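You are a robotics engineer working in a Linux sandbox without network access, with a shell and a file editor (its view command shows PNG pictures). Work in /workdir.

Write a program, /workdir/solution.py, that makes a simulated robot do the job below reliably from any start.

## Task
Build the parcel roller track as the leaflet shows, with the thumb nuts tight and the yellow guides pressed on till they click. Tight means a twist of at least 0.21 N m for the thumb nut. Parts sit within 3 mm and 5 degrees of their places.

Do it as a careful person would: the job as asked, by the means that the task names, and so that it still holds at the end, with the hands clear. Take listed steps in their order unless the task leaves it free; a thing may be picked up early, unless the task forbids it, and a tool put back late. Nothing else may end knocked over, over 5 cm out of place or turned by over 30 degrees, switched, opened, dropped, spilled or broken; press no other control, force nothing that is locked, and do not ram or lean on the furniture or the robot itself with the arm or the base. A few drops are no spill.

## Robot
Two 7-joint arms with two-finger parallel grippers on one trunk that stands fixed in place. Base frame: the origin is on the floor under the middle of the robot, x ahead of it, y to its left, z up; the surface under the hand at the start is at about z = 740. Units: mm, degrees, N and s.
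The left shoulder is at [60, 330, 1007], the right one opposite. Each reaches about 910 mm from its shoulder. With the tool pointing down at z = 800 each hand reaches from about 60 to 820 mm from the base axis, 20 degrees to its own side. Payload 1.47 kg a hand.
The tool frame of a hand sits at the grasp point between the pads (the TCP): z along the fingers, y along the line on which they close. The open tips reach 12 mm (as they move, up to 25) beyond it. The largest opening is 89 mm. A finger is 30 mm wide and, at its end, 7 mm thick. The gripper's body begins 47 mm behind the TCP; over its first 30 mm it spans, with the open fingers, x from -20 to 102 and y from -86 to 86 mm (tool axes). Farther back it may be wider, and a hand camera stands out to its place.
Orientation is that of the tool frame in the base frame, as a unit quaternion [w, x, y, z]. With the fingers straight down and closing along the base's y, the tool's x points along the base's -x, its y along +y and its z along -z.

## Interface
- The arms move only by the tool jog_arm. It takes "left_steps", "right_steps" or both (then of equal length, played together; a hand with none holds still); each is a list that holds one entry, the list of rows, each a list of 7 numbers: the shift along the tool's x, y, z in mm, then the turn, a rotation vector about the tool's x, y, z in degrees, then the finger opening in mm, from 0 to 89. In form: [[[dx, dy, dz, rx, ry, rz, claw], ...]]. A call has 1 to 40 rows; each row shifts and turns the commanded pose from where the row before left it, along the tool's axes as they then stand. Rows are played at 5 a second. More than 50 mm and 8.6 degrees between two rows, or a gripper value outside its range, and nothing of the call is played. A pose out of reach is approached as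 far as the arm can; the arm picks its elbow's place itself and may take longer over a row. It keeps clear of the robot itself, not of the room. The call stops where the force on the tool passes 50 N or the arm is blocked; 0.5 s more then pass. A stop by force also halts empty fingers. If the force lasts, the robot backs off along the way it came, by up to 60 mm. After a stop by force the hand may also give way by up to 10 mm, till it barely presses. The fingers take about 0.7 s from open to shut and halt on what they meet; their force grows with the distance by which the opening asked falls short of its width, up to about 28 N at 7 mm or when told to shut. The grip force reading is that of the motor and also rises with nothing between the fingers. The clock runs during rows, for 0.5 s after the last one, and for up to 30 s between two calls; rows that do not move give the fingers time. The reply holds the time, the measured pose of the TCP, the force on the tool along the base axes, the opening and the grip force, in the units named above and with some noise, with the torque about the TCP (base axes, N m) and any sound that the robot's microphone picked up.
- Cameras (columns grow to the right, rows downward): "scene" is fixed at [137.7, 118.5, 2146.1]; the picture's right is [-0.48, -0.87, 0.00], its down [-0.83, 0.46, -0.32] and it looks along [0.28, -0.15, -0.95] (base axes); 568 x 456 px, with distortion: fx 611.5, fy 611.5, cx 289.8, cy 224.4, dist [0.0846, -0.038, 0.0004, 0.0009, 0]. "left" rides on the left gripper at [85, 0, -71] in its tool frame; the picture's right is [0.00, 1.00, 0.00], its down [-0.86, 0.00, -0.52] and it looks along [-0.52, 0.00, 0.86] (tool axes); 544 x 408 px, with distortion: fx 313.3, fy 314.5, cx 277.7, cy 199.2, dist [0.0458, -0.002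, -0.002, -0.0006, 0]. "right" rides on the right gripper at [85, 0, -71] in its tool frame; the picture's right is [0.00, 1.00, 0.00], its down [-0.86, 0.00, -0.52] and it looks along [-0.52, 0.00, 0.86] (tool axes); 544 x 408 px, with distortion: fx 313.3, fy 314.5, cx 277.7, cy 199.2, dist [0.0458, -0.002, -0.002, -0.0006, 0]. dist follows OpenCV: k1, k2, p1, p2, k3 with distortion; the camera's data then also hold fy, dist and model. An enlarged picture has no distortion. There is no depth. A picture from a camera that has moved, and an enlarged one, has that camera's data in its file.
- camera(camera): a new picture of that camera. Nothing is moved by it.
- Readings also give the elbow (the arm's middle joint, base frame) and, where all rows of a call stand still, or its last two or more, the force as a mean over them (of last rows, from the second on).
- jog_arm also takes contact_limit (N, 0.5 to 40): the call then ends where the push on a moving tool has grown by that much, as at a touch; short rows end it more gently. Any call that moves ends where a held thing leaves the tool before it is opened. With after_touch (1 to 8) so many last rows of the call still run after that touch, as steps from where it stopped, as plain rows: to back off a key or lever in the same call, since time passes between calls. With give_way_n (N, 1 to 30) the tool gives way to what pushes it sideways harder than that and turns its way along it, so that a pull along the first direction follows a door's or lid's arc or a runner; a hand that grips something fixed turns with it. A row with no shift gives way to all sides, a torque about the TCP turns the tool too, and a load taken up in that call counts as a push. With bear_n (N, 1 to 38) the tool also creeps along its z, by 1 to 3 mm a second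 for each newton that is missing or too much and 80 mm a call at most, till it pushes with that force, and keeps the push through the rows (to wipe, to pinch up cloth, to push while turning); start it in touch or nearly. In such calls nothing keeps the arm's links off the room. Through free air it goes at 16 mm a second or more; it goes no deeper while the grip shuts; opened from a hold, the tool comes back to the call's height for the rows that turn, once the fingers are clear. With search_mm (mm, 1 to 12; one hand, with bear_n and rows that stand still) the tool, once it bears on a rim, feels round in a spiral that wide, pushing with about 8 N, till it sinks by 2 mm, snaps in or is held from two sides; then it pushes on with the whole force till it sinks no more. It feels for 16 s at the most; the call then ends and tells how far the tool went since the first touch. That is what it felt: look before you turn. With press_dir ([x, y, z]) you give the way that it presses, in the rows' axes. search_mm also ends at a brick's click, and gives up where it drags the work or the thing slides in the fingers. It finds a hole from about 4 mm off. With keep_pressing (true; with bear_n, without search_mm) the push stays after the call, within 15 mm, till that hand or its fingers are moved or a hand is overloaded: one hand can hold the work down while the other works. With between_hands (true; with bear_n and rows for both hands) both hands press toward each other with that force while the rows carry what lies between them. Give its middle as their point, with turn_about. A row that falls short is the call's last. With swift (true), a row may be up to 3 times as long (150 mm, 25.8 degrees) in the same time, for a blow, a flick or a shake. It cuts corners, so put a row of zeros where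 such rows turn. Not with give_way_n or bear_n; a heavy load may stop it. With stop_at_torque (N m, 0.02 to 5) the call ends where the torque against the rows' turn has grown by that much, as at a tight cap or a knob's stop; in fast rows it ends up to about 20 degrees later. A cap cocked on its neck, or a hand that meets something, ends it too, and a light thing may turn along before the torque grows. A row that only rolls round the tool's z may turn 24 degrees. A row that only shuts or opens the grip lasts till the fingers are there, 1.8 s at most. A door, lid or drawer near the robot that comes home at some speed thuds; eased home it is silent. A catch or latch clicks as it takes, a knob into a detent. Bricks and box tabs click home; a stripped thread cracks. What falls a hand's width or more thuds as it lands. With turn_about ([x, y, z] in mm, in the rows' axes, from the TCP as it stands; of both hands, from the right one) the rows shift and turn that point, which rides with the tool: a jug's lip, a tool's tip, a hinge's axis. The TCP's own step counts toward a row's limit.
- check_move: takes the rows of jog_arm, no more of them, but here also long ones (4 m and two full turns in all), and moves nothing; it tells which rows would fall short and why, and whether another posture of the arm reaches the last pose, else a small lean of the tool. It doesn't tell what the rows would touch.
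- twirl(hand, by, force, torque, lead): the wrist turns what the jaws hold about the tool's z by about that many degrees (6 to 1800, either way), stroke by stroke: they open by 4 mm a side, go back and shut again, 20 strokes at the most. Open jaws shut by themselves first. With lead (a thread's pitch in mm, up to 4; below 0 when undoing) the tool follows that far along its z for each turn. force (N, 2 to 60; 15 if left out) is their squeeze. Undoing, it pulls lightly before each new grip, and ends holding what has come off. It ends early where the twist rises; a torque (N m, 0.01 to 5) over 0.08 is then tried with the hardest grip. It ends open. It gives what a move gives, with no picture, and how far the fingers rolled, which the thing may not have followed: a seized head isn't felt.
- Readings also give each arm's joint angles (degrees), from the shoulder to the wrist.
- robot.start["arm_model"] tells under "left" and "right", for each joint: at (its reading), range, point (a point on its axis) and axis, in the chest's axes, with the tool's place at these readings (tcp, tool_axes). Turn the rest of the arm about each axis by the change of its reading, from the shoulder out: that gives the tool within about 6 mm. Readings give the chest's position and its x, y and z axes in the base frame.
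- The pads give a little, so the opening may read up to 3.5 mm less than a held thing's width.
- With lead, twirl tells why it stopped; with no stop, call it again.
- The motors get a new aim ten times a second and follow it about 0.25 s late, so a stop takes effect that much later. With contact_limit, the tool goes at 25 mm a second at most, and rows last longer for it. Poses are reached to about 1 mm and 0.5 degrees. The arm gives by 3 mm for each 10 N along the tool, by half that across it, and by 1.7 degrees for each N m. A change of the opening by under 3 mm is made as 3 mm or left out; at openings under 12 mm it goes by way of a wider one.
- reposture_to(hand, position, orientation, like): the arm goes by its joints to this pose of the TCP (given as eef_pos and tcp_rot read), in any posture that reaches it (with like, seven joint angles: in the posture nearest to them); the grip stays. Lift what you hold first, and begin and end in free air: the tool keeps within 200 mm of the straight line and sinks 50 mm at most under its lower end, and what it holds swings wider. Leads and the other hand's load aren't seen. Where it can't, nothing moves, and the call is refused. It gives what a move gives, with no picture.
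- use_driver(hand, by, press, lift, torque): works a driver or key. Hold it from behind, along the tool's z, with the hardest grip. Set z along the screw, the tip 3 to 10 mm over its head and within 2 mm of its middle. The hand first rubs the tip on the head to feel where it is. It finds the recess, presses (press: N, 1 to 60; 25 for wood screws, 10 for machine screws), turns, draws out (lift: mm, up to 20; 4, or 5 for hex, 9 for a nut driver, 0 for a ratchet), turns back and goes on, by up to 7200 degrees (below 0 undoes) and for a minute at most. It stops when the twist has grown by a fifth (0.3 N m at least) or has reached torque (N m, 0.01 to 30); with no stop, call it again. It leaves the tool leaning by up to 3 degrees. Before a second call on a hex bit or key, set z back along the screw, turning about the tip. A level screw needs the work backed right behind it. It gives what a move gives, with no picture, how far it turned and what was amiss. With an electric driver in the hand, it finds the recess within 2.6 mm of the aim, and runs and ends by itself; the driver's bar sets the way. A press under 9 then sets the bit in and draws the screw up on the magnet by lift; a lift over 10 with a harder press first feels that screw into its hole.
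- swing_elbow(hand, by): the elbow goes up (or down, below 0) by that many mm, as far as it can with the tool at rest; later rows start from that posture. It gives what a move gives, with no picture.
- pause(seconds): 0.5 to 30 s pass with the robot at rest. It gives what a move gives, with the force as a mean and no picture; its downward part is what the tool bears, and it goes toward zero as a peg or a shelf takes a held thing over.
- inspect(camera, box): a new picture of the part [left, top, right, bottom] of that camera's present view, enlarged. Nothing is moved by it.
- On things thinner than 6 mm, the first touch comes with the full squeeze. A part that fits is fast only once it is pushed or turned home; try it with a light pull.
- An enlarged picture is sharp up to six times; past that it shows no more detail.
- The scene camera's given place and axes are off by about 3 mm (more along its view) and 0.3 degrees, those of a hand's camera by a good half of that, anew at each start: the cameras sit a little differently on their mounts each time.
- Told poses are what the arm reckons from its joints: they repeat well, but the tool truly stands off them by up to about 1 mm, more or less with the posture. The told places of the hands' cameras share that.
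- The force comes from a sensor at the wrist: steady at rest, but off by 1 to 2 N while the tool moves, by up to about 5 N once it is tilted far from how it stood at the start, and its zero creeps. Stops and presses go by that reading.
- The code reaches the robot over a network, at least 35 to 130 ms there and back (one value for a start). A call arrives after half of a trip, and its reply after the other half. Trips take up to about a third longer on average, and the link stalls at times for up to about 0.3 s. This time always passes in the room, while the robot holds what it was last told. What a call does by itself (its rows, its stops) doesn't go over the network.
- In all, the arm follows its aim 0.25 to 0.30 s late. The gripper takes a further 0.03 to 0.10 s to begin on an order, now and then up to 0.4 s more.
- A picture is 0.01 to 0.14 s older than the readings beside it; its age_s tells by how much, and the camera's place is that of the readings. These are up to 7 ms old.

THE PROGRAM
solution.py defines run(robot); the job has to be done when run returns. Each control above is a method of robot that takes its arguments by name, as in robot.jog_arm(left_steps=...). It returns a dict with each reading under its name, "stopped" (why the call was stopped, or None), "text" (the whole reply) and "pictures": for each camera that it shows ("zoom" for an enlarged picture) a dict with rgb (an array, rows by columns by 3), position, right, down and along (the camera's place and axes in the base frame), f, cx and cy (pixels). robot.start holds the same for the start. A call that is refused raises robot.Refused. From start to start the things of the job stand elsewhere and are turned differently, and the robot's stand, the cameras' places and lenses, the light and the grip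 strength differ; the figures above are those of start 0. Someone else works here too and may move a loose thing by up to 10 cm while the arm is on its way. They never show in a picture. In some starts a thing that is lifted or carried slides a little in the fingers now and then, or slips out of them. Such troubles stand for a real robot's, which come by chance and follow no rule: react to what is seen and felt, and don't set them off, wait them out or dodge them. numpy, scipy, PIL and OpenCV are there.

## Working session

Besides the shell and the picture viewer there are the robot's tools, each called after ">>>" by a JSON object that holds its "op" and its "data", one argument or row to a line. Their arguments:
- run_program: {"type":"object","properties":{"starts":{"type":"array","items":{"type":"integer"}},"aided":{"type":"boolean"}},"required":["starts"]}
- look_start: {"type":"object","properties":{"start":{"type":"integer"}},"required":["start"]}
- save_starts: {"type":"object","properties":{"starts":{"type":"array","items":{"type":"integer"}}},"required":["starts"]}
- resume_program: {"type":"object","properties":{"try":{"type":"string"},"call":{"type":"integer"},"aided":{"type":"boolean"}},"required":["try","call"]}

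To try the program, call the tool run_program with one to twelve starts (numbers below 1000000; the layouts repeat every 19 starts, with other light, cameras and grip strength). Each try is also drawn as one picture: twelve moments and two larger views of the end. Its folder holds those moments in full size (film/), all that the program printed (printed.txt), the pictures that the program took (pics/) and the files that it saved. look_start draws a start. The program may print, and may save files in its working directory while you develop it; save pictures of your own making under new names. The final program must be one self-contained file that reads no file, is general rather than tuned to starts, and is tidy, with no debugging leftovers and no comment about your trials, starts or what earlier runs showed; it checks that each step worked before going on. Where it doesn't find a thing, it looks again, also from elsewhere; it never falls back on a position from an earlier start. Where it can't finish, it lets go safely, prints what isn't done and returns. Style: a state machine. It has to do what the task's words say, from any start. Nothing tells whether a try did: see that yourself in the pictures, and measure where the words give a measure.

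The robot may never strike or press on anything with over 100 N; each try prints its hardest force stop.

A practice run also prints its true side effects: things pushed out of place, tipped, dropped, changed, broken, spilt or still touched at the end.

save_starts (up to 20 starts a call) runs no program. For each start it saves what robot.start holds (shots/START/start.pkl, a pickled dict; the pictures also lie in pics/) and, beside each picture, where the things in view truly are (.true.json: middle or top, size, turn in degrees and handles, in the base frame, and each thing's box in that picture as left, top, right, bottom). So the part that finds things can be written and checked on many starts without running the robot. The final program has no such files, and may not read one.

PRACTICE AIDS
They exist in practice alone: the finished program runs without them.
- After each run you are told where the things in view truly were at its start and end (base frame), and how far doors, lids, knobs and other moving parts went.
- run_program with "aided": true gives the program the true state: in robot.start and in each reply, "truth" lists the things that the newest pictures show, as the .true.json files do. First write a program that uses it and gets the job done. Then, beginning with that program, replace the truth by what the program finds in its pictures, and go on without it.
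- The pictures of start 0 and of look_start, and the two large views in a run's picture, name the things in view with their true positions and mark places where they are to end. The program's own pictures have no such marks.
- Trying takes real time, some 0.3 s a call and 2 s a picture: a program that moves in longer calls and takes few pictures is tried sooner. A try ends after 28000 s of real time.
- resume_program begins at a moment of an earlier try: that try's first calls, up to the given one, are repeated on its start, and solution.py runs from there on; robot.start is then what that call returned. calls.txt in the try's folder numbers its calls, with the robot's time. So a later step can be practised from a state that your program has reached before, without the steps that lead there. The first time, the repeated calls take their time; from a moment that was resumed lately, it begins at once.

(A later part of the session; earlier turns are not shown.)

```bash
cd /workdir; cat dev/src/40_arm.py dev/src/50_plan.py
```

```text
# --------------------------------------------------------------------------------------------
# Arms
# --------------------------------------------------------------------------------------------

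DOWN = turn(x=180)
WIDE_OPEN = 89.0
ARM_STRETCH, WRIST_OFFSET, WRIST_TO_TCP, ROLL_LIMIT = 640.0, 76.0, 247.0, 150.0
GIVE_DOWN, GIVE_ACROSS = 0.4, 0.15      # mm per N
TOUCH, TUG = 3.0, 7.0                   # N
PARK_JOINTS, WORK_JOINTS = [-30, -10, 0, 130, 0, 60, 0], [0, 0, 0, 120, 0, 60, 0]


class Trouble(Exception):
    """A step did not work; the job has to look at the table again."""


def tool_pose(position, heading, lean=0.0):
    """Fingers down and the camera toward heading; lean tips the fingers toward the camera's side."""
    return shift(*position) @ turn(z=heading) @ DOWN @ turn(y=lean)


class Arm:
    """One arm with its gripper and camera. aim is the pose last commanded."""

    def __init__(self, robot, side):
        self.robot, self.side, self.reading = robot, side, robot.start
        chest = make_pose(robot.start["chest position"], np.transpose(robot.start["chest axes"]))
        self.shoulder = place(chest, robot.start["arm_model"][side]["point"][0])
        outward = math.copysign(1.0, self.shoulder[1])
        self.park_pose = tool_pose(self.shoulder + (200, 190 * outward, -7), 30 * outward)
        self.aim, self.opening = self.pose, self.width
        self.mount_fix, self.clicks = None, 0
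        self.lens = self.corrected(View(robot.start["pictures"][side]))

    @property
    def pose(self):
        w, x, y, z = self.reading[self.side + "_tcp_rot"]
        return make_pose(self.reading[self.side + "_eef_pos"],
                         Rotation.from_quat([x, y, z, w]).as_matrix())

    @property
    def width(self):
        return float(self.reading[self.side + "_width"])

    @property
    def force(self):
        return np.array(self.reading[self.side + "_contact_force"], float)

    @property
    def torque(self):
        return np.array(self.reading[self.side + "_wrist_torque"], float)

    @property
    def parked(self):
        return apart(self.aim, self.park_pose) < 20

    @property
    def twisted(self):
        """Whether the shoulder has swung round toward the end of its range."""
        return abs(self.reading[self.side + "_joint angles"][0]) > 110

    @property
    def grips(self):
        """Whether the fingers are shut on something."""
        return self.opening == 0 and self.width > 3

    def azimuth(self, point):
        return heading_of(point - self.shoulder)

    def slack(self, tool):
        """By how many mm the pose lies within reach; below 0 it does not."""
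        wrist = tool[:3, 3] - WRIST_TO_TCP * tool[:3, 2] - self.shoulder
        x, y, z = wrist @ tool[:3, :3]
        if abs(math.degrees(math.atan2(y, x))) > ROLL_LIMIT:
            return -100.0
        return ARM_STRETCH - math.hypot(z, math.hypot(x, y) - WRIST_OFFSET)

    def drawn_in(self, tool):
        """The pose, moved toward the shoulder by as much as it lies out of reach."""
        back = np.clip(1.5 * (3 - self.slack(tool)), 0, 30)
        return shift(*place(turn(z=self.azimuth(tool[:3, 3])), (-back, 0, 0))) @ tool

    def strain(self, tool):
        """A cost for working at the pose and just above it; infinite out of reach."""
        slack = min(self.slack(tool), self.slack(raised(tool, 50)) + 4)
        if slack < 5:
            return math.inf
        return max(30 - slack, 0) / 15 + abs(wrap(heading_of(tool[:3, 0]) - self.azimuth(tool[:3, 3]))) / 120

    def path(self, start, end, shares):
        """Poses on the line from start to end; the camera swings round the far side of the wrist."""
        ends = []
        for pose in (start, end):
            axis = np.cross((0, 0, -1), pose[:3, 2])
            angle = math.degrees(math.atan2(np.linalg.norm(axis), -pose[2, 2]))
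            tilt = axis * angle / max(np.linalg.norm(axis), 1e-12)
            outward = self.azimuth(pose[:3, 3])
            heading = outward + wrap(heading_of((turn(*-tilt) @ pose)[:3, 0]) - outward)
            ends.append(np.r_[pose[:3, 3], tilt, heading])
        return [twist(mix[:6]) @ turn(z=mix[6]) @ DOWN
                for mix in (ends[0] + share * (ends[1] - ends[0]) for share in shares)]

    def eased(self, start, end, step):
        """One pose per row, at most step apart, that starts and ends gently."""
        coarse = self.path(start, end, np.linspace(0, 1, 9))
        swing = sum(np.linalg.norm(untwist(invert(a) @ b)[3:]) for a, b in zip(coarse, coarse[1:]))
        needed = max(apart(start, end) / step, swing / 7.8)
        for count in itertools.count(1):
            rank = np.arange(1, count + 1)
            sizes = np.minimum(0.4 * np.minimum(rank, rank[::-1]), 1.0)
            if sizes.sum() >= needed:
                return self.path(start, end, sizes.cumsum() / sizes.sum())

    def rows_to(self, poses, opening=None):
        """The rows that lead through the poses; they become the aim."""
        self.opening = self.opening if opening is None else float(opening)
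        rows = []
        for pose in poses:
            rows.append([*untwist(invert(self.aim) @ pose).round(5).tolist(), self.opening])
            self.aim = pose
        return rows

    def play(self, rows, **options):
        """Plays the rows. Returns whether a touch that was asked for ended them."""
        for first in range(0, len(rows), 40):
            steps = {self.side + "_steps": [rows[first:first + 40]]}
            self.reading = self.robot.jog_arm(**steps, **options)
            self.clicks += bool(re.search("heard.*(snap|click)", self.reading["text"]))
            why = self.reading["stopped"]
            if why and options and "as was asked" in why:
                return True
            if why:
                self.aim = self.pose
                raise Trouble(f"the {self.side} arm stopped: {why}")
        return False

    def move(self, *stations, opening=None, step=45.0):
        """Goes through free air by way of the stations. The fingers move once it has left the first."""
        rows = []
        for station in stations:
            if not np.allclose(station, self.aim):
                rows += self.rows_to([*self.eased(self.aim, station, step), station])
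            self.opening = self.opening if opening is None else float(opening)
        self.play(rows or self.rows_to([self.aim] * 2))
        miss = untwist(invert(self.aim) @ self.pose)
        if np.linalg.norm(miss[:3]) > 6 or np.linalg.norm(miss[3:]) > 3:
            if np.linalg.norm(self.force) < TUG:
                self.aim = self.pose
            raise Trouble(f"the {self.side} arm fell short")
        self.aim = self.aim @ twist(miss * (1.0 if np.linalg.norm(miss[:3]) > 1.8 else 0.2))

    def feel(self, offset, limit, step=3.0):
        """Shifts the tool by offset until something pushes back. Returns whether it did."""
        start, offset = self.aim, np.asarray(offset, float)
        count = math.ceil(np.linalg.norm(offset) / step)
        rows = self.rows_to([shift(*offset * k / count) @ start for k in range(1, count + 1)])
        touched = self.play(rows, contact_limit=limit)
        if touched:
            gone = (self.pose[:3, 3] - start[:3, 3]) @ offset / (offset @ offset)
            self.aim = shift(*offset * gone) @ start
        return touched

    def lower(self, level, idle):
        """Lowers what is held till it rests below level or sinks no further. Returns whether it rests.

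        It gives way to pushes from the side; idle is the force with the load hanging free.
        """
        for _ in range(8):
            height = self.aim[2, 3]
            if not self.feel((0, 0, level - 13 - height), TOUCH, step=2):
                return False
            aside = (self.force - idle)[:2]
            if np.linalg.norm(aside) > 0.8:
                self.play(self.rows_to([shift(*2 * GIVE_ACROSS * aside) @ self.aim] * 2))
            if not level < self.aim[2, 3] < height - 1.2:
                break
        return True

    def tug(self, height):
        """Lifts what is held by height, gently. Returns whether it came, and was not held fast."""
        return not self.feel((0, 0, height), TUG + max(self.force[2], 0.0))

    def press(self, force):
        """From a touch, pushes down up to this force and eases off. Returns whether it clicked.

        It gives up where the fingers begin to slide off.
        """
        start, idle, clicks = self.pose, self.force, self.clicks
        for _ in range(25):
            push = self.force - idle
            if self.clicks > clicks or push[2] >= force or math.dist(start[:2, 3], self.pose[:2, 3]) > 3:
                break
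            down = np.clip(GIVE_DOWN * (force - push[2]), 1.5, 4.0)
            self.play(self.rows_to([shift(*GIVE_ACROSS * push[:2], -down) @ self.aim] * 3))
        self.play(self.rows_to([*self.eased(self.aim, self.pose, 20), self.pose]))
        return self.clicks > clicks

    def set_fingers(self, opening):
        self.play(self.rows_to([self.aim] * 2, opening))

    def reposture(self, pose, like):
        x, y, z, w = Rotation.from_matrix(pose[:3, :3]).as_quat().tolist()
        self.reading = self.robot.reposture_to(hand=self.side, position=pose[:3, 3].tolist(),
                                               orientation=[w, x, y, z], like=like)
        self.aim = pose if apart(pose, self.pose) < 3 else self.pose

    def gate(self, azimuth):
        """A high pose well out from the shoulder, by which the arm leaves and enters its park.

        It goes between the two by its joints; a straight line so near the shoulder would twist it.
        """
        return tool_pose(place(shift(*self.shoulder[:2], 960) @ turn(z=azimuth), (480, 0, 0)), azimuth)

    def park(self):
        if not self.parked:
            self.reposture(self.park_pose, PARK_JOINTS)

    def unpark(self, azimuth):
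        if self.parked:
            self.reposture(self.gate(azimuth), WORK_JOINTS)

    def corrected(self, view):
        """The view of its camera, with the camera's mount corrected and the fingers masked."""
        if self.mount_fix is not None:
            view.pose = view.pose @ self.mount_fix
        view.blind |= view.mask([place(self.pose, corners) for corners in finger_blocks(self.width)])
        return view

    def picture(self):
        return self.robot.camera(camera=self.side)["pictures"][self.side]

    def look(self):
        return self.corrected(View(self.picture()))

    def vantage(self, centre, ahead, aside, height, heading):
        """The tool's pose for a wide view of the table; aside and heading count toward its own side."""
        outward = np.sign(self.shoulder[1])
        return tool_pose(centre + (ahead, outward * aside, height), outward * heading, 33)

    def overview(self, vantage):
        """From its park, takes an enlarged view at the vantage and goes back."""
        self.reposture(vantage, WORK_JOINTS)
        view = self.corrected(enlarged_view(self.robot, self.side))
        self.park()
        return view

    def calibrate(self):
        """Finds how the camera truly sits, from how it sees the open fingers over several grounds."""
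        views = []
        for lean, azimuth in itertools.product((40, 20), (-20, 0, 20)):
            self.unpark(azimuth)
            self.move(self.gate(azimuth) @ turn(y=lean), opening=WIDE_OPEN)
            views.append(View(self.picture()))
            views[-1].pose = camera = invert(self.pose) @ views[-1].pose
            if len(views) % 3 == 0 and (fit := fit_finger_tips(views)).match > WELL_SEEN:
                self.mount_fix = invert(camera) @ CAMERA_TILT @ invert(fit.pose) @ camera
                break
        self.move(self.gate(azimuth))
        self.park()

    def viewpoint(self, corners, heading):
        """The best tool pose from which the camera sees all the corners, or None."""
        centre, found = corners.mean(axis=0), []
        outward = self.azimuth(centre)
        for way, lean, distance in itertools.product(
                (outward, *(heading + 45 * k for k in range(-4, 4))),
                (0, 15, 30, 45), (170, 210, 250, 300, 360)):
            tool = tool_pose((0, 0, 0), way, lean)
            camera = tool @ CAMERA_IN_TOOL
            ray = camera[:3, :3] @ (0, -0.1, 1)
            tool[:3, 3] = centre - distance * ray - camera[:3, 3]
            self.lens.pose = tool @ CAMERA_IN_TOOL
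            if (tool[2, 3] > 850 and self.slack(tool) > 3
                    and self.lens.shows(self.lens.pixel(corners), 14).all()):
                cost = distance / 100 + abs(wrap(way - heading)) / 45 + abs(lean - 10) / 25
                found.append((cost, tool))
        return min(found, key=lambda entry: entry[0])[1] if found else None


def enlarged_view(robot, camera):
    """A camera's whole picture, put together from enlarged parts."""
    whole = robot.camera(camera=camera)["pictures"][camera]
    height, width = whole["rgb"].shape[:2]
    boxes = [[round(left * width), round(top * height),
              round((left + 0.375) * width), round((top + 0.375) * height)]
             for left, top in itertools.product((0.0, 0.3125, 0.625), repeat=2)]
    return stitch(whole, [robot.inspect(camera=camera, box=box)["pictures"]["zoom"] for box in boxes])
# --------------------------------------------------------------------------------------------
# Planning
# --------------------------------------------------------------------------------------------

LEANS = (0, 10, -10, 20, -20, 30, 45, 60)
RELEASE_GAP = 6.0                       # by which the fingers open to let go
MIDWAY = shift(450, 0, MAT_Z)           # where both arms reach well
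STROKE, THREAD_PITCH = 70.0, 1.25


@dataclass
class Plan:
    """How an arm takes a part, and where the part is to go."""
    arm: Arm
    part: Part
    grip: np.ndarray        # the tool's pose
    goal: np.ndarray        # the part's pose
    cost: float
    opening: float = WIDE_OPEN

    @property
    def held(self):
        return invert(self.grip) @ self.part.pose


def tilt_of(tool):
    return angle_between(tool[:3, 2], (0, 0, -1))


def grip_pose(lie, pose, spot, flip=0, lean=0):
    """The tool's pose that grips a part at a spot along its x."""
    inset = 5.0
    return (pose @ shift(spot, 0, lie.shape.high[2] - lie.depth + inset) @ turn(z=flip) @ DOWN
            @ turn(y=lean) @ shift(z=inset - tip_reach(lie.width)))


def unrolled(pose):
    """The pose turned about its x until its y is level."""
    return pose @ turn(x=-math.degrees(math.atan2(pose[2, 1], pose[2, 2])))


def rolled(pose, shape, roll):
    """The pose turned about the line along the foot of its shape."""
    foot = shift(z=shape.low[2] + 2)
    return pose @ foot @ turn(x=roll) @ invert(foot)


def grips(arm, part, table):
    """The ways in which the arm can grip the part, as plans without a goal.

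    Where the reach is short, the fingers roll a long part a little as they close on it.
    """
    lie = part.lie
    ways = range(0, 180, 30) if lie.is_round else (0,)
    rolls = (0, 6, -6, 9, -9, 12, -12) if part.kind.is_long else (0,)
    for way, spot, flip, lean in itertools.product(ways, lie.spots, (0, 180), LEANS):
        for roll in rolls:
            pose = rolled(unrolled(part.pose @ turn(z=way)), lie.shape, roll)
            grip = grip_pose(lie, pose, spot, flip, lean)
            if arm.strain(grip) == math.inf:
                continue
            failures = sum(apart(grip, failed) < 18 and abs(grip[:3, 1] @ failed[:3, 1]) > 0.95
                           for failed in table.failed_grips)
            blind = lie is GUIDE.upright and not shows_guide_end(grip @ CAMERA_IN_TOOL, pose)
            cost = (arm.strain(grip) + abs(spot) / 22 + abs(lean) / 15 + abs(roll) + 0.5 * arm.parked
                    + 3 * failures + 4 * blind)
            yield Plan(arm, replace(part, pose=pose), grip, None, cost)
            break


def make_room(plan, things, goal_things=None):
    """Sets the plan's opening and lifts its grip so that the hand is clear. Returns whether it is."""
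    lie, to_tool = plan.part.lie, invert(plan.held)
    least = overlap([(lie.shape, np.eye(4))], place(to_tool, hand_points(lie.width + 7)), 2.5)
    if goal_things:
        hand = place(plan.goal @ to_tool, hand_points(lie.width + RELEASE_GAP))
        least = max(least, overlap(goal_things, hand, 0.5) / max(plan.goal[2, 2], 1e-3))
    for gap, spare in ((20, 6), (13, 6), (8, 6), (8, 0)):
        hands = np.vstack([hand_points(lie.width + more) for more in (0, gap, gap + spare)])
        lift = max(0.0, least, overlap(things, place(plan.grip, hands), 1.0))
        if lift <= 15 * abs(to_tool[2, 0]) + 2:
            plan.grip, plan.opening = plan.part.pose @ raised(to_tool, lift), lie.width + gap
            plan.cost += lift / 4 + (spare == 0)
            return True
    return False


def cheapest(plans, is_clear, tries=150):
    """The cheapest of the plans that is clear. The test may add to a plan's cost."""
    best = None
    for plan in sorted(plans, key=lambda plan: plan.cost)[:tries]:
        if best and plan.cost >= best.cost:
            break
        if is_clear(plan) and (not best or plan.cost < best.cost):
            best = plan
    return best


def carry_cost(arm, grip, tool):
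    if tilt_of(tool) > 50:
        return math.inf
    return arm.strain(tool) + tilt_of(tool) / 30 + angle_between(grip[:3, 0], tool[:3, 0]) / 180


def plan_carry(arms, part, goals, table):
    """The best plan that takes the part to one of the goals, which are (cost, pose) pairs."""
    plans = []
    for plan in (plan for arm in arms for plan in grips(arm, part, table)):
        to_tool = invert(plan.held)
        for cost, goal in goals:
            cost += plan.cost + carry_cost(plan.arm, plan.grip, goal @ to_tool)
            if cost < math.inf:
                plans.append(replace(plan, goal=goal, cost=cost))
    things = table.things(but=part)
    return cheapest(plans, lambda plan: make_room(plan, things, things))


def slot_goals(table, slot):
    """The poses in which a part may be brought to the slot.

    To gain reach, a long one may come a little rolled about its foot.
    """
    seat = raised(table.bed @ table.seat(slot), slot.kind.proud)
    ways = range(0, 360, 30) if slot.kind is NUT else (0, 180)
    rolls = np.arange(-15, 15.1, 1.5) if slot.kind.is_long else (0,)
    return [(abs(roll) / 4 + roll ** 2 / 20, rolled(seat @ turn(z=way), slot.kind.upright.shape, roll))
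            for way in ways for roll in rolls]


def mat_goals(table, part, tipped=False, count=8):
    """Poses on free spots of the mat, near where both arms reach. tipped stands the part's x up."""
    shape, goals = part.lie.shape, []
    reach = shape.size.max() / 2
    half = (reach + 8, 40) if part.kind.is_long else (reach + 25, reach + 25)
    room = block(*(np.linspace(-h, h, round(h / 3)) for h in half), (0.5,))
    foot = room[[0, -1]].clip(-140, 140)
    height = shape.high[0 if tipped else 2]
    things = table.things(but=part)
    spots = [(apart(spot, MIDWAY) / 100 + way / 30, spot) for x, y, way in
             itertools.product(range(-400, 401, 15), range(-190, 100, 20), (0, 90))
             for spot in [table.room @ shift(x, y, MAT_Z - BED_Z) @ turn(z=way)]]
    for cost, spot in sorted(spots, key=lambda entry: entry[0]):
        on_mat = within(MAT_RANGES, place(invert(table.room) @ spot, foot)).all()
        if on_mat and overlap(things, place(spot, room), 0.0) <= 0:
            goals += [(cost, raised(spot, height) @ turn(z=way) @ turn(y=-90 * tipped))
                      for way in ((0, 180) if part.kind.is_long else range(0, 360, 45))]
            count -= 1
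        if not count:
            break
    return goals


def plan_set_down(arm, part, held, goals, table):
    """The best of the goals for a part that is in the hand already, or None."""
    plans = [Plan(arm, part, goal @ invert(held), goal, cost + carry_cost(arm, arm.aim, goal @ invert(held)))
             for cost, goal in goals]
    hand, things = hand_points(round(part.lie.width + RELEASE_GAP)), table.things()
    best = cheapest([plan for plan in plans if plan.cost < math.inf],
                    lambda plan: overlap(things, place(plan.grip, hand), 0.0) < 1.5)
    return best.goal if best else None


def taker_grip(part, pose, spot):
    """The upright pose of a part held at the meeting, and the other hand's grip beside spot."""
    upright = pose @ turn(x=part.lie.roll)
    along = (pose @ shift(spot))[:3, 3] - pose[:3, 3]
    spot = -math.copysign(75, along @ upright[:3, 0])
    return upright, grip_pose(part.kind.upright, upright, spot, 0 if upright[0, 0] > 0 else 180)


def plan_turn_over(arms, part, table):
    """The best plan by which one hand offers a long part so that the other gets it upright."""
    plans, meeting = [], shift(np.clip(table.room[0, 3] - 130, 480, 600), 0, 950)
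    for giver, taker in (arms, arms[::-1]):
        roll = -math.copysign(part.lie.roll / 2, giver.shoulder[1])
        for plan, way in itertools.product(grips(giver, part, table), (0, 180)):
            goal = meeting @ turn(x=roll) @ turn(z=way)
            offer, spot = goal @ invert(plan.held), invert(plan.held)[0, 3]
            upright, take = taker_grip(part, goal, spot)
            if (abs(spot) > 56 and upright[2, 2] > -0.1 and offer[0, 0] > 0.9
                    and min(giver.slack(offer), taker.slack(take)) > 20):
                plans.append(replace(plan, goal=goal, cost=plan.cost - abs(spot) / 20))
    things = table.things(but=part)
    return cheapest(plans, lambda plan: make_room(plan, things))


def plan_stroke(arms, point, table, slot):
    """The arm and the tool's pose, in mid stroke, for turning a nut that is gripped at point.

    The fingers close across the rail; where the reach is short the tool leans outward.
    """
    plans = []
    for arm, way, tilt in itertools.product(arms, (0, 180), (0, 4, 8, 12, 16)):
        outward = turn(z=arm.azimuth(point))
        tool = (shift(*point) @ outward @ turn(y=-tilt) @ invert(outward)
                @ turn(z=heading_of(table.bed[:3, 0]) + way) @ DOWN @ shift(z=-21.3))
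        strain = max(arm.strain(tool @ turn(z=end * STROKE / 2)) for end in (-1, 1))
        if strain < math.inf:
            plans.append(Plan(arm, None, tool, None, strain + tilt / 4 + arm.parked))
    things = table.things(but=slot)
    return cheapest(plans, lambda plan: overlap(things, place(plan.grip, hand_points(42)), 0.0) <= 0)


def plan_press(arms, point, table, slot):
    """The arm and the tool's pose for pressing on point with the tips of the shut fingers."""
    plans = []
    for arm, lean in itertools.product(arms, (0, 10, 20, 30, 40)):
        tool = tool_pose(point, arm.azimuth(point), lean) @ shift(14 * (lean > 0), 0, -tip_reach(0))
        if arm.strain(tool) < math.inf:
            plans.append(Plan(arm, None, tool, None, arm.strain(tool) + lean / 10 + arm.parked))
    things = table.things(but=slot)
    return cheapest(plans, lambda plan: overlap(things, place(plan.grip, hand_points(0)), 0.0) <= 0)


def route(arm, target, points, things, margin, level=0.0):
    """Stations up, across and down, as low as lets the tool's points pass over the things."""
    level = max(level, min(arm.aim[2, 3], target[2, 3]))
    count = 3 + round(apart(arm.aim, target) / 12 + angle_between(arm.aim[:3, 0], target[:3, 0]) / 5)
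    while True:
        ends = [arm.drawn_in(raised(pose, level - pose[2, 3])) if level > pose[2, 3] else pose
                for pose in (arm.aim, target)]
        swept = np.vstack([place(pose, points) for pose in arm.path(*ends, np.linspace(0, 1, count))])
        lift = overlap(things, swept, margin)
        if lift <= 0:
            return [*ends, target]
        level += lift + 1


def peck_offsets(kind):
    """Small offsets from a place at which to feel for it, the nearest first."""
    steps = {tuple(np.multiply(k, np.sign(kind.pecks))) for k in itertools.product(range(-2, 3), repeat=3)}
    nearest = sorted(steps, key=lambda k: (np.square(k) @ (0.8, 0.9, 1), k))[:13]
    return [shift(x, y) @ turn(z=angle) for x, y, angle in np.multiply(nearest, kind.pecks)]
```

```bash
cd /workdir; cat dev/src/25_table.py dev/src/30_survey.py; cat dev/dbg.py dev/lg.sh dev/build.sh dev/ed.py
```

```text
# --------------------------------------------------------------------------------------------
# What is known of the table
# --------------------------------------------------------------------------------------------

@dataclass(eq=False)
class Part:
    """A loose part. pose is that of its lie's shape."""
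    kind: Kind
    lie: Lie
    pose: np.ndarray


@dataclass(eq=False)
class Slot:
    """A place on the bed. Its poses are in the bed's frame."""
    kind: Kind
    home: np.ndarray
    found: np.ndarray = None    # where its part was last seen; None while it is empty
    engaged: bool = False       # whether making it fast has begun
    done: bool = False
    tries: int = 0
    doubt: str = ""             # what may be wrong with it


def make_slots():
    """All places in the leaflet's order; within a step the far side and the arrow's head first."""
    sides, across = (STUD_Y, -STUD_Y), turn(z=90)
    return [*(Slot(RAIL, shift(0, y, 17)) for y in sides),
            *(Slot(NUT, shift(x, y, 22.5)) for x in (STUD_X, -STUD_X) for y in sides),
            *(Slot(ROLLER, shift(x, 0, 22) @ across) for x in NOTCH_XS[::-1]),
            *(Slot(GUIDE, shift(0, y, 39.5)) for y in sides),
            Slot(STOP, shift(SOCKET_X, 0, 31) @ across)]


def on_mat(bed):
    """The bed's pose, set level and at the height that it has on the mat."""
    return raised(levelled(bed), BED_Z - bed[2, 3])


def within(ranges, points):
    return np.all([(low <= points[..., axis]) & (points[..., axis] <= high)
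                   for axis, (low, high) in enumerate(ranges)], axis=0)


def overlap(things, points, margin, way=(0, 0, 1)):
    """How far the points have to go along way to clear the (shape, pose) pairs; below 0 they are clear."""
    most = -np.inf
    for shape, pose in things:
        local, up = place(invert(pose), points), way @ pose[:3, :3]
        reach = margin + 1 + 60 * math.hypot(*up[:2])
        near = local[np.all((local > shape.low - (reach, reach, np.inf))
                            & (local < shape.high + (reach, reach, 200)), axis=1)]
        if len(near):
            most = max(most, *(solid.cover(near, up, margin) for solid in shape.solids))
    return most


class Table:
    """The poses of the room, the bed, the parts laid on it and the loose parts."""

    def __init__(self, bed):
        self.room = self.bed = on_mat(bed)
        self.slots, self.loose, self.chocks = make_slots(), [], []
        self.failed_grips, self.awkward = [], []    # poses of the tool, and of parts that gave trouble
        self.track = BED        # the bed with the rails and rollers that lie on it

    def slots_of(self, kind):
        return [slot for slot in self.slots if slot.kind is kind]

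    def empty_slots(self, kind):
        return [slot for slot in self.slots_of(kind) if slot.found is None]

    def laid(self, *kinds, but=None):
        return [(slot.kind.upright.shape, self.bed @ slot.found) for slot in self.slots
                if slot.found is not None and slot is not but and (slot.kind in kinds or not kinds)]

    def assembly(self, but=None):
        return [(BED, self.bed), *self.laid(but=but)]

    def built(self, *kinds):
        """The bed with what is laid on it, as one shape."""
        parts = [shape.moved(invert(self.bed) @ pose) for shape, pose in self.laid(*kinds)]
        return Shape([solid for shape in (BED, *parts) for solid in shape.solids])

    def things(self, but=None):
        """All that a hand has to stay clear of, but for one slot's or one loose part."""
        rollers = [levelled(part.pose) for part in self.loose if part.kind is ROLLER]
        return [(ROOM, self.room), *self.assembly(but),
                *((CHOCKS, pose) for pose in self.chocks + rollers),
                *((part.lie.shape, part.pose) for part in self.loose if part is not but)]

    def part_for(self, slot):
        """The loose part to take next.

        Parts that gave trouble come last and those on the bed first; else all trips are kept short.
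        """
        ranks = {part: (sum(apart(part.pose, pose) < 15 for pose in self.awkward),
                        not self.over_bed(part.pose[:3, 3]))
                 for part in self.loose if part.kind is slot.kind}
        parts = [part for part, rank in ranks.items() if rank == min(ranks.values())]
        slots = self.empty_slots(slot.kind)[:len(parts)]
        trips = [[apart(part.pose, self.bed @ other.home) ** 2 * (1.2 if other is slot else 1)
                  for part in parts] for other in slots]
        return parts[linear_sum_assignment(trips)[1][0]] if parts else None

    def record(self, slot, found):
        slot.found = found
        if slot.kind is RAIL and found is not None:
            slot.found = shift(*found[:2, 3], slot.home[2, 3]) @ turn(z=heading_of(found[:3, 0]))
        if slot.kind in (RAIL, ROLLER):
            self.track = self.built(RAIL, ROLLER)

    def seat(self, slot):
        """Where the slot's part belongs in the bed's frame, given how its rails truly lie."""
        rails = [rail for rail in self.slots_of(RAIL)
                 if slot.kind is ROLLER or (slot.kind is GUIDE and rail.home[1, 3] == slot.home[1, 3])]
        offsets = [untwist(rail.found @ invert(rail.home)) for rail in rails]
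        return twist(np.mean(offsets, axis=0)) @ slot.home if rails else slot.home

    def misfit(self, slot, found):
        """By how much a part is off its seat: sideways, in height and in angle."""
        if found is None:
            return math.inf, math.inf, math.inf
        off, axis = invert(self.seat(slot)) @ found, 2 if slot.kind is NUT else 0
        return math.hypot(*off[:2, 3]), off[2, 3], angle_between(off[:3, axis], np.eye(3)[axis])

    def bears(self, part):
        """Whether the part is in an empty place, or both its halves lie on something, not over or in it."""
        if any(apart(part.pose, seat) < 4 + part.kind.entry / 2 for seat in self.open_seats(part)):
            return True
        firm, skin = [(ROOM, self.room), *self.assembly()], part.lie.shape.skin
        props = firm + [(CHOCKS, pose) for pose in self.chocks]
        return all(overlap(firm, half, 0.0) < 5.5 and overlap(props, half, 0.0) > -4
                   for side in (-1, 1) for half in [place(part.pose, skin[side * skin[:, 0] > 0])])

    def open_seats(self, part):
        """The poses that an upright part would have in the empty places for it."""
        return [raised(self.bed @ slot.home, part.kind.proud)
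                for slot in self.empty_slots(part.kind) if part.lie is part.kind.upright]

    def spans(self, part):
        """Whether the part is over the table."""
        return within(TABLE_RANGES, place(invert(self.room), part.pose[:3, 3]))

    def over_bed(self, points):
        return within(zip(BED.low[:2], BED.high[:2]), place(invert(self.bed), points))

    def grounded(self, lie, pose):
        """The lie at the pose's place and heading on the table, mat or bed; over a step it slopes."""
        pose = levelled(pose)
        xs = np.linspace(-1, 1, 60) * lie.shape.high[0]
        line = place(pose, np.outer(xs, (1, 0, 0)))
        ground = np.select([self.over_bed(line), within(MAT_RANGES, place(invert(self.room), line))],
                           [BED_Z, MAT_Z], TABLE_Z)
        slopes = (ground[30:] - ground[:30, None]) / (xs[30:] - xs[:30, None])
        middles = ground[:30, None] - slopes * xs[:30, None]
        pitch = np.clip(math.degrees(math.atan(slopes.flat[middles.argmax()])), -8, 8)
        leaning = turn(*lie.leaning)
        pose[2, 3] = middles.max() - place(leaning, lie.shape.corners)[:, 2].min()
        return pose @ turn(y=-pitch) @ leaning

    def rests(self, part, eye):
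        """The part, where the eye sees it: on the ground, on what is built, or in an empty place.

        There a rail or a roller may have gone down at one end only.
        """
        seen, shape = part.pose[:3, 3], part.lie.shape
        sight = (eye - seen) / (eye[2] - seen[2])
        rest = part.pose
        for _ in range(3):
            rest = self.grounded(part.lie, rest)
            rest[:3, 3] = seen + (rest[2, 3] - seen[2]) * sight
        found = [rest]
        keel = np.outer(np.linspace(-0.8, 0.8, 41), (shape.high[0], 0, 0)) + (0, 0, shape.low[2])
        rise = overlap(self.assembly(), place(levelled(rest), keel), 0.0, sight)
        if rise > 5:
            found.append(shift(*rise * sight) @ levelled(rest) @ turn(*part.lie.leaning))
        ends_up = (0, -1, 1) if part.kind in (RAIL, ROLLER) else (0,)
        for seat, end_up in itertools.product(self.open_seats(part), ends_up):
            rise = end_up * part.kind.entry
            there = seen + (seat[2, 3] + abs(rise) / 2 - seen[2]) * sight
            if math.dist(there[:2], seat[:2, 3]) < 20:
                found.append(shift(*there) @ turn(z=heading_of(part.pose[:3, 0]))
                             @ turn(y=math.degrees(rise / (0.92 * shape.size[0]))))
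        return [replace(part, pose=pose) for pose in found]
# --------------------------------------------------------------------------------------------
# Vision: finding things anywhere on the table
# --------------------------------------------------------------------------------------------

def stitch(whole, tiles, zoom=2.6):
    """One large view without distortion, from enlarged parts of the picture whole."""
    height, width = (round(zoom * size) for size in whole["rgb"].shape[:2])
    f, cx, cy = zoom * whole["f"], zoom * whole["cx"], zoom * whole["cy"]
    total, weight = np.zeros((height, width, 3), np.float32), np.zeros((height, width), np.float32)
    for tile in tiles:
        scale = f / tile["f"]
        warp = np.array([[scale, 0, cx - 0.5 - scale * (tile["cx"] - 0.5)],
                         [0, scale, cy - 0.5 - scale * (tile["cy"] - 0.5)]])
        inside = np.pad(np.ones(np.subtract(tile["rgb"].shape[:2], 20), np.uint8), 10)
        fade = cv2.warpAffine(cv2.distanceTransform(inside, cv2.DIST_L1, 3), warp, (width, height))
        total += cv2.warpAffine(tile["rgb"], warp, (width, height)) * fade[..., None]
        weight += fade
    view = View({**tiles[0], "rgb": total / weight.clip(min=1e-3)[..., None],
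                 "f": f, "fy": f, "cx": cx, "cy": cy})
    view.blind[weight < 1] = 1
    return view


def bar_candidates(view, paint, bar, centre, ranges, count):
    """(likeness, pose) pairs where the view, from above, looks like a bar of this paint; best first."""
    length, width, height = bar
    cell = 2.0 if width < 100 else 5.0
    xs, ys = (np.arange(low, high, cell) for low, high in ranges)
    corner = shift(*centre[:2, 3], height) @ turn(z=heading_of(centre[:3, 0])) @ shift(xs[0], ys[0])
    uv = view.pixel(place(corner, np.dstack([*np.meshgrid(xs - xs[0], ys - ys[0]),
                                             np.zeros((len(ys), len(xs)))])))
    seen = view.shows(uv)
    layers = sample(np.ascontiguousarray(view.paints[..., paint]), uv) * seen
    if paint == METAL:
        layers = np.dstack([layers, edge_field(sample(view.rgb, uv)) * seen[..., None]])
    long, wide = round(length / cell), round(width / cell)
    side = math.ceil(math.hypot(len(xs), len(ys)))
    best, best_angle = np.zeros(seen.shape, np.float32), np.zeros(seen.shape)
    for angle in np.arange(0, 180, 180 / round(long * 0.7) if length > width else 180):
        warp = cv2.getRotationMatrix2D((len(xs) / 2, len(ys) / 2), angle, 1.0)
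        warp[:, 2] += (side - len(xs)) / 2, (side - len(ys)) / 2
        turned = cv2.warpAffine(layers, warp, (side, side))
        if paint == METAL:
            double = math.radians(2 * angle)
            across = turned[..., 1] * math.cos(double) + turned[..., 2] * math.sin(double)
            sides = cv2.dilate(cv2.blur(-across, (long, 1)), np.ones((3, 1)))
            ends = cv2.dilate(cv2.blur(across, (1, wide)), np.ones((1, 3)))
            score = cv2.blur(turned[..., 0], (long, wide)) * sum(
                np.roll(edge, way * (size // 2), axis).clip(min=0) / 4
                for edge, size, axis in ((sides, wide, 0), (ends, long, 1)) for way in (-1, 1))
        else:
            inner = cv2.boxFilter(turned, -1, (long, wide), normalize=False)
            outer = cv2.boxFilter(turned, -1, (long + 12, wide + 12), normalize=False)
            score = inner / (long * wide) - 0.5 * (outer - inner) / (12 * (long + wide + 12))
        score = cv2.warpAffine(score, warp, seen.shape[::-1], flags=cv2.WARP_INVERSE_MAP)
        best_angle[score > best] = angle
        best = np.maximum(best, score)
    found = []
    while len(found) < count and best.max() > 0.2:
        row, column = np.unravel_index(best.argmax(), best.shape)
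        found.append((best.max(), corner @ shift(column * cell, row * cell) @ turn(z=best_angle[row, column])))
        spot = ((float(column), float(row)), (max(long / 2, 12), max(wide, 10)), best_angle[row, column])
        cv2.fillConvexPoly(best, cv2.boxPoints(spot).round().astype(np.int32), 0.0)
    return found


def find_track(view, track):
    """The pose of the track, which is the bed with what is on it, in a view of the table; or None."""
    fits = []
    for _, pose in bar_candidates(view, BLUE, (*BED.size[:2], BED_Z), np.eye(4),
                                  ((300, 1050), (-600, 600)), 2):
        for way in (0, 180):
            rough = search([view], track, pose @ turn(z=way), (15, 15, 0, 0, 0, 4))
            fits.append(refine([view], track, rough, (10, 10, 5, 0.05, 0.05, 3)))
    best = max(fits, key=lambda fit: fit.match, default=None)
    return best.pose if best and best.match > SEEN else None


LEVEL_SPREAD = (10, 10, 0.05, 0.05, 0.05, 10)
FREE_SPREAD = (10, 10, 4, 0.3, 2, 10)


def best_fit(views, starts, spans, table):
    """The part that fits best within spans (x, y, heading) of one of the starts, and its fit.

    starts holds (part, slant) pairs; one with a slant may leave its rest, and counts for less.
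    """
    others, results, (x, y, swing) = table.assembly(), [], spans
    for part, slant in starts:
        shape = part.lie.shape
        rough = search(views, shape, part.pose, (x, y, 1.5 * slant, 0, slant, swing), others)
        fit = refine(views, shape, rough, FREE_SPREAD if slant else LEVEL_SPREAD, others)
        part = replace(part, pose=fit.pose)
        doubt = 0.05 * (part.lie is not part.kind.upright) + 0.08 * bool(slant) + 0.25 * (not table.bears(part))
        results.append((fit.match - doubt, part, fit))
    return max(results, key=lambda result: result[0])[1:]


def fit_resting(view, kind, guess, table, close_up):
    """The part that rests near the guessed pose in any of its lies, and its fit."""
    starts = [(rest, slant) for lie in kind.lies for way in lie.ways
              for rest in table.rests(Part(kind, lie, levelled(guess) @ turn(z=way)), view.pose[:3, 3])
              for slant in ((0, 12) if close_up else (0,))]
    swing = math.degrees(30 / kind.upright.shape.size[0]) if kind.is_long else 16
< truncated lines 290-324 >
...for view in views for uv in [view.pixel(place(part.pose, face))]]
    lines = np.vstack(lines)
    if not len(lines):
        return part
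    profile = np.median(lines / lines.max(axis=1, keepdims=True).clip(min=1.0), axis=0)
    if part.lie is on_side:
        seam_on_left = profile[ys > 3].min() < profile[ys < -3].min()
        return replace(part, pose=part.pose @ turn(z=0 if seam_on_left else 180))
    return replace(part, lie=upside_down if np.ptp(profile[np.abs(ys) <= 4]) > 0.1 else upright)


def fit_held(view, lie, pose):
    """The pose of a part in the fingers, where it may have slid or swung; None if it is not seen."""
    spread, fits = (3, 0.3, 1, 0.05, 1, 0.2), []
    for way in lie.ways if lie.is_round else (0,):
        kept = refine([view], lie.shape, pose @ turn(z=way), spread)
        rough = search([view], lie.shape, kept.pose, (12, 1.5, 12, 0, 10, 0))
        slid = refine([view], lie.shape, rough, spread)
        fits += [(fit.match + bonus, fit.pose @ turn(z=-way))
                 for fit, bonus in ((kept, 0.1), (slid, 0.0)) if fit.match > PLAINLY_SEEN]
    return max(fits, key=lambda entry: entry[0])[1] if fits else None


def shows_guide_end(camera, pose):
    """Whether a hand camera has a clear view of an end face of the upright guide at the pose."""
    eye = place(invert(pose), camera[:3, 3])
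    corner = GUIDE.upright.shape.high * (np.sign(eye[0]), 0, 1)
    _, y, z = place(invert(camera) @ pose, corner)
    return abs(eye[0]) - abs(corner[0]) > 0.28 * math.dist(eye, corner) and -0.56 * z < y < 0.3 * z


def fit_held_guide(view, lie, pose):
    """Like fit_held for a plain bar, which shows a slide only by where its yellow ends."""
    shape = lie.shape
    if lie is GUIDE.upright and shows_guide_end(view.pose, pose):
        side, slides = np.sign(place(invert(pose), view.pose[:3, 3])[0]), np.linspace(-14, 14, 141)
        under_bar = block(side * (shape.high[0] + slides), (0,), (shape.low[2] + LIP_HEIGHT,))
        yellow = sample(view.paints[..., YELLOW].copy(), view.pixel(place(pose, under_bar))) > 0.5
        if yellow[-1] or not yellow.any():
            return None
        pose = pose @ shift(side * slides[yellow].max())
    rough = search([view], shape, pose, (0, 1.5, 0, 0, 0, 0.6))
    return refine([view], shape, rough, (0.02, 0.3, 0.02, 0.05, 0.02, 0.2)).pose


def fit_finger_tips(views):
    """The open finger tips as views show them whose poses are given in the tool frame."""
    starts = [search(views, OPEN_FINGER_TIPS, CAMERA_TILT @ shift(z=depth), (6, 6, 0, 0, 0, 0))
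              for depth in range(-8, 9, 2)]
    return max((refine(views, OPEN_FINGER_TIPS, start, (4, 4, 4, 0.05, 0.05, 0.2), prior=CAMERA_TILT)
                for start in starts), key=lambda fit: fit.match)


def paint_out_assembly(view, table):
    """Keeps what is laid already from being taken for a loose part."""
    for (shape, pose), paint in itertools.product(table.assembly(), (METAL, BLACK, YELLOW, RED)):
        bodies = [place(pose, solid.corners) for solid in shape.solids if solid.paint == paint]
        view.paints[view.mask(bodies) > 0, paint] = 0.0


def find_parts(views, table, phantoms, known):
    """The loose parts still to be laid, as (sureness, part) pairs; known holds those seen before.

    What is found is painted out, so that it is not taken for something else. phantoms holds
    parts that a closer look did not bear out.
    """
    found = []
    for view in views:
        paint_out_assembly(view, table)
    for kind in (GUIDE, STOP, RAIL, NUT, ROLLER):
        wanted = len(table.empty_slots(kind))
        rated = [(sureness, part) for sureness, part in known if part.kind is kind]
        guesses = [(likeness, guess, view) for view in views if len(surest(rated, WELL_SEEN)) < wanted
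                   for likeness, guess in bar_candidates(view, kind.paint, kind.bar, table.room,
                                                         TABLE_RANGES, wanted + 10)]
        for _, guess, view in sorted(guesses, key=lambda entry: -entry[0])[:2 * wanted + 10]:
            if len(surest(rated, WELL_SEEN)) >= wanted:
                break
            part, fit = fit_best(view, kind, look_alikes(kind, guess), table, False)
            printed = within(LEAFLET_RANGES, place(invert(table.room), part.pose[:3, 3]))
            doubts = printed + sum(p.kind is kind and apart(p.pose, part.pose) < 15 for p in phantoms)
            if fit.amount > 10 and table.spans(part):
                rated.append((fit.match * 0.5 ** doubts, part))
        found += surest(rated, 0.2)[:wanted]
        for view, (_, part) in itertools.product(views, surest(rated, PLAINLY_SEEN)[:wanted]):
            view.paints[view.mask([place(part.pose, part.lie.shape.corners)]) > 0] = 0.0
    return found


def surest(rated, least):
    """Of (sureness, part) pairs those above least that do not clash, the surest first."""
    chosen = []
    for sureness, part in sorted(rated, key=lambda entry: -entry[0]):
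        if sureness > least and not any(clash(part, other) for _, other in chosen):
            chosen.append((sureness, part))
    return chosen


def clash(a, b):
    """Whether two parts would have to be in the same place."""
    offset = place(invert(b.pose), a.pose[:3, 3])
    return bool(np.all(np.abs(offset[:2]) < 0.75 * b.lie.shape.size[:2]))
# ---- development overlay: logging and snapshots ----
import pickle, time, os, json, traceback, io, warnings
warnings.simplefilter("ignore")
np.set_printoptions(suppress=True, precision=2, linewidth=200)
_LOG = []
_NAMED = {}
for _n, _k in dict(RAIL=RAIL, NUT=NUT, ROLLER=ROLLER, GUIDE=GUIDE, STOP=STOP).items():
    _NAMED[_n] = _k
    for _i, _l in enumerate(_k.lies):
        _NAMED[f"{_n}.{_i}"] = _l
        _NAMED[f"{_n}.{_i}.shape"] = _l.shape
for _n in "BED ROOM CHOCKS Job Arm Table Slot Part Plan View Shape Solid State Fit".split():
    _NAMED[_n] = globals()[_n]
_IDS = {id(v): k for k, v in _NAMED.items()}


class _Spy:
    def __init__(self, robot):
        self._r, self.start, self.Refused, self.calls, self.clock, self.last = robot, robot.start, robot.Refused, 0, 0.0, robot.start
        self.pics, self.truth = 0, None
    def __getattr__(self, name):
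        f = getattr(self._r, name)
        def call(**kw):
            self.calls += 1
            try:
                r = f(**kw)
            except self.Refused as e:
                log(f"   #{self.calls} {name} REFUSED {e}")
                raise
            self.clock, self.last = r.get("clock", self.clock), r
            self.pics += bool(r.get("pictures"))
            if r.get("truth"): self.truth = r["truth"]
            side = "left" if "left_steps" in kw or "left" in (kw.get("hand"), kw.get("camera")) else "right"
            if name == "camera":
                log(f"   #{self.calls} camera {kw['camera']}")
            elif name != "inspect":
                rows = kw.get(side + "_steps", [[]])[0]
                heard = re.findall(r"heard[^\n]*", r["text"])
                opts = {k: v for k, v in kw.items() if not k.endswith("_steps") and k not in ("like", "orientation", "position", "hand", "camera")}
                log(f"   #{self.calls} t={self.clock:.1f} {name} {side[0]} n={len(rows)} {opts or ''} p={r.get(side+'_eef_pos')} F={r.get(side+'_contact_force')} T={r.get(side+'_wrist_torque')} w={r.get(side+'_width')} {r['stopped'] or ''} {heard or ''}")
            return r
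        return call


def log(text):
    with open("log.txt", "a") as f:
        f.write(text + "\n")


def _six(p):
    return np.r_[p[:3, 3], Rotation.from_matrix(p[:3, :3]).as_euler("xyz", degrees=True)].round(1).tolist()


def _dump(obj, path, spy):
    class P(pickle.Pickler):
        def persistent_id(self, o):
            return "robot" if o is spy else _IDS.get(id(o))
    with open(path, "wb") as f:
        P(f).dump(obj)


def _load(path, spy):
    class U(pickle.Unpickler):
        def persistent_load(self, key):
            return spy if key == "robot" else _NAMED[key]
    with open(path, "rb") as f:
        return U(f).load()


def _view_state(self):
    return {k: (v.astype(np.float16) if k == "rgb" else v) for k, v in self.__dict__.items() if k not in ("edges", "paints")}
def _view_set(self, d):
    self.__dict__.update(d); self.rgb = self.rgb.astype(np.float32)
View.__getstate__, View.__setstate__ = _view_state, _view_set


def _wrap(owner, name, after):
    f = getattr(owner, name) if not isinstance(owner, dict) else owner[name]
    def g(*a, **k):
        r = f(*a, **k)
        try:
            after(r, *a, **k)
        except Exception as e:
            log(f"   (log failed {name}: {e!r})")
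        return r
    if isinstance(owner, dict): owner[name] = g
    else: setattr(owner, name, g)


_FITS = []
_wrap(globals(), "refine", lambda r, views, shape, pose, *a, **k: _FITS.append((r, pose)))
_BEST = []
_wrap(globals(), "best_fit", lambda r, *a: _BEST.append(r[1]))
def _m():
    return f"match {_FITS[-1][0].match:.2f}/{_FITS[-1][0].amount:.0f}"
_old_held = Job.locate_held
def _locate_held(self, view, *a, **k):
    before, n = self.held, len(_FITS)
    try:
        return _old_held(self, view, *a, **k)
    finally:
        log(f"  held {[round(f.match, 2) for f, _ in _FITS[n:]] or [0]} change {untwist(invert(before) @ self.held).round(1).tolist()} pose {_six(self.arm.pose @ self.held)}")
Job.locate_held = _locate_held
_old_track = Job.locate_track
def _locate_track(self, view, *a, **k):
    before = self.table.bed
    try:
        return _old_track(self, view, *a, **k)
    finally:
        log(f"  track {_m()} change {untwist(invert(before) @ self.table.bed).round(2).tolist()} bed {_six(self.table.bed)}")
Job.locate_track = _locate_track
_wrap(Job, "locate_laid", lambda r, self, view, slot, *a, **k: log(f"  laid {slot.kind.name} {_m()} off-home {untwist(invert(slot.home) @ invert(self.table.bed) @ _FITS[-1][0].pose).round(1).tolist()}" + (f" misfit {np.round(self.table.misfit(slot, r), 1)}" if r is not None else " NONE")))
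_wrap(globals(), "fit_closely", lambda r, views, part, table: log(f"  closely {r.kind.name} lie {r.kind.lies.index(r.lie)} match {_BEST[-1].match:.2f}/{_BEST[-1].amount:.0f} {_six(r.pose)} from {_six(part.pose)}"))
_wrap(globals(), "find_parts", lambda r, *a: [log(f"  found {p.kind.name} {s:.2f} lie {p.kind.lies.index(p.lie)} {_six(p.pose)}") for s, p in r] + [log("  found ---")])
_wrap(globals(), "fit_finger_tips", lambda r, views: log(f"  tips {len(views)} {r.match:.2f} {[round(f.match, 2) for f, _ in _FITS[-9:]]} singly {[round(judge([v], OPEN_FINGER_TIPS, r.pose).match, 2) for v in views]}"))
_wrap(Arm, "calibrate", lambda r, self: log(f"  calibrate {self.side} {None if self.mount_fix is None else untwist(self.mount_fix).round(2).tolist()}"))
def _plan_log(r, self):
    p = r[0]
    log(f"  plan {r[1].name} " + ("NONE" if p is None else f"{p.arm.side} cost {p.cost:.1f} open {p.opening} tool-in-part {_six(invert(p.held))} grip {_six(p.grip)} goal {_six(p.goal)} slack {p.arm.slack(p.grip):.0f},{p.arm.slack(p.goal @ invert(p.held)):.0f}"))
_wrap(Job, "make_plan", _plan_log)
_LOOKS = []
def _look_log(r, self):
    _LOOKS.append(dict(call=self.robot.calls, pic=self.robot.pics, side=self.side, pose=r.pose, tool=self.pose, width=self.width, truth=self.robot.truth))
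_wrap(Arm, "look", _look_log)
_OVER = []
def _over_log(r, self, *a):
    _OVER.append(dict(call=self.robot.calls, pic=self.robot.pics, side=self.side, pose=r.pose, blind=np.packbits(r.blind), truth=self.robot.truth))
_wrap(Arm, "overview", _over_log)

_old_step = Job.step
def _step(self, state):
    spy = self.robot
    os.makedirs("snap", exist_ok=True)
    _dump((self, state, spy.calls, spy.pics), f"snap/{spy.calls:04d}_{state.name}.pkl", spy)
    number = self.table.slots.index(self.slot) + 1 if self.slot else 0
    log(f"{state.name} call {spy.calls} t={spy.clock:.0f} cpu={time.process_time():.0f} slot {number} {self.slot.kind.name if self.slot else ''}")
    troubles = self.troubles
    r = _old_step(self, state)
    if self.troubles != troubles:
        log(f"!! TROUBLE in {state.name}")
    return r
Job.step = _step
_print = print
def print(*a):
    log("PRINT " + " ".join(map(str, a)))
    _print(*a)


def run(robot):
    spy = _Spy(robot)
    conf = json.load(open("/workdir/dev/conf.json")) if os.path.exists("/workdir/dev/conf.json") else {}
    state, job = State.CALIBRATE, None
    if conf.get("skip_tighten"):
        def _skip(self):
            self.reviewed.add(NUT)
            return self.finish_slot()
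        Job.tighten = _skip
    try:
        if conf.get("resume") and robot.start["clock"] > 0:
            job, state, spy.calls, spy.pics = _load(conf["resume"], spy)
            for arm in job.arms:
                arm.reading = robot.start
        else:
            job = Job(spy)
        while state is not State.END:
            if conf.get("until") and job.table and job.table.slots[conf["until"] - 1].done:
                break
            if conf.get("survey_only") and state is State.CHOOSE:
                break
            if job.troubles >= conf.get("troubles", 99) or spy.clock > conf.get("clock", 1e9):
                break
            state = job.step(state)
        _print(f"t={spy.clock:.0f} calls={spy.calls} pics={spy.pics} cpu={time.process_time():.0f} troubles={job.troubles} done={''.join('x' if s.done else '.' for s in job.table.slots)} {[(i+1, s.doubt) for i, s in enumerate(job.table.slots) if s.doubt]}")
    except Exception:
        log(traceback.format_exc())
        _print(traceback.format_exc()[-300:])
    finally:
        pickle.dump(_LOOKS, open("looks.pkl", "wb"))
        pickle.dump(_OVER, open("over.pkl", "wb"))
#!/bin/bash
# lg.sh run from to : log between two call numbers (all) ; lg.sh run : short
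if [ -z "$2" ]; then grep -v '^   #\|^  found\|TROUBLE' runs/$1/log.txt | cut -c1-220
else awk -v a=$2 -v b=$3 '{ if ($1 ~ /^#/) c=substr($1,2)+0; if ($2=="call") c=$3+0; if (c>=a && c<=b) print }' runs/$1/log.txt | grep -v '^  found' | sed 's/jog_arm //' | cut -c1-260; fi
#!/bin/bash
# build.sh [extra files]: joins the sources into solution.py
cd /workdir; python - "$@" <<'P'
import sys,glob
parts=[open(f).read().strip('\n') for f in sorted(glob.glob('dev/src/*.py'))+sys.argv[1:]]
open('solution.py','w').write('\n\n\n'.join(parts)+'\n')
P
python -m py_compile solution.py && wc -l solution.py
import glob
def sub(old,new,count=1):
    hits=[p for p in glob.glob('/workdir/dev/src/*.py')+['/workdir/dev/dbg.py'] if old in open(p).read()]
    assert len(hits)==1,(hits,old[:80])
    s=open(hits[0]).read(); assert count==0 or s.count(old)==count,(s.count(old),old[:80])
    open(hits[0],'w').write(s.replace(old,new))
def between(start,end,new):
    hits=[p for p in glob.glob('/workdir/dev/src/*.py') if start in open(p).read()]
    assert len(hits)==1,(hits,start)
    s=open(hits[0]).read(); a=s.index(start); b=s.index(end,a+len(start)) if end else len(s)
    open(hits[0],'w').write(s[:a]+new+s[b:])
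```

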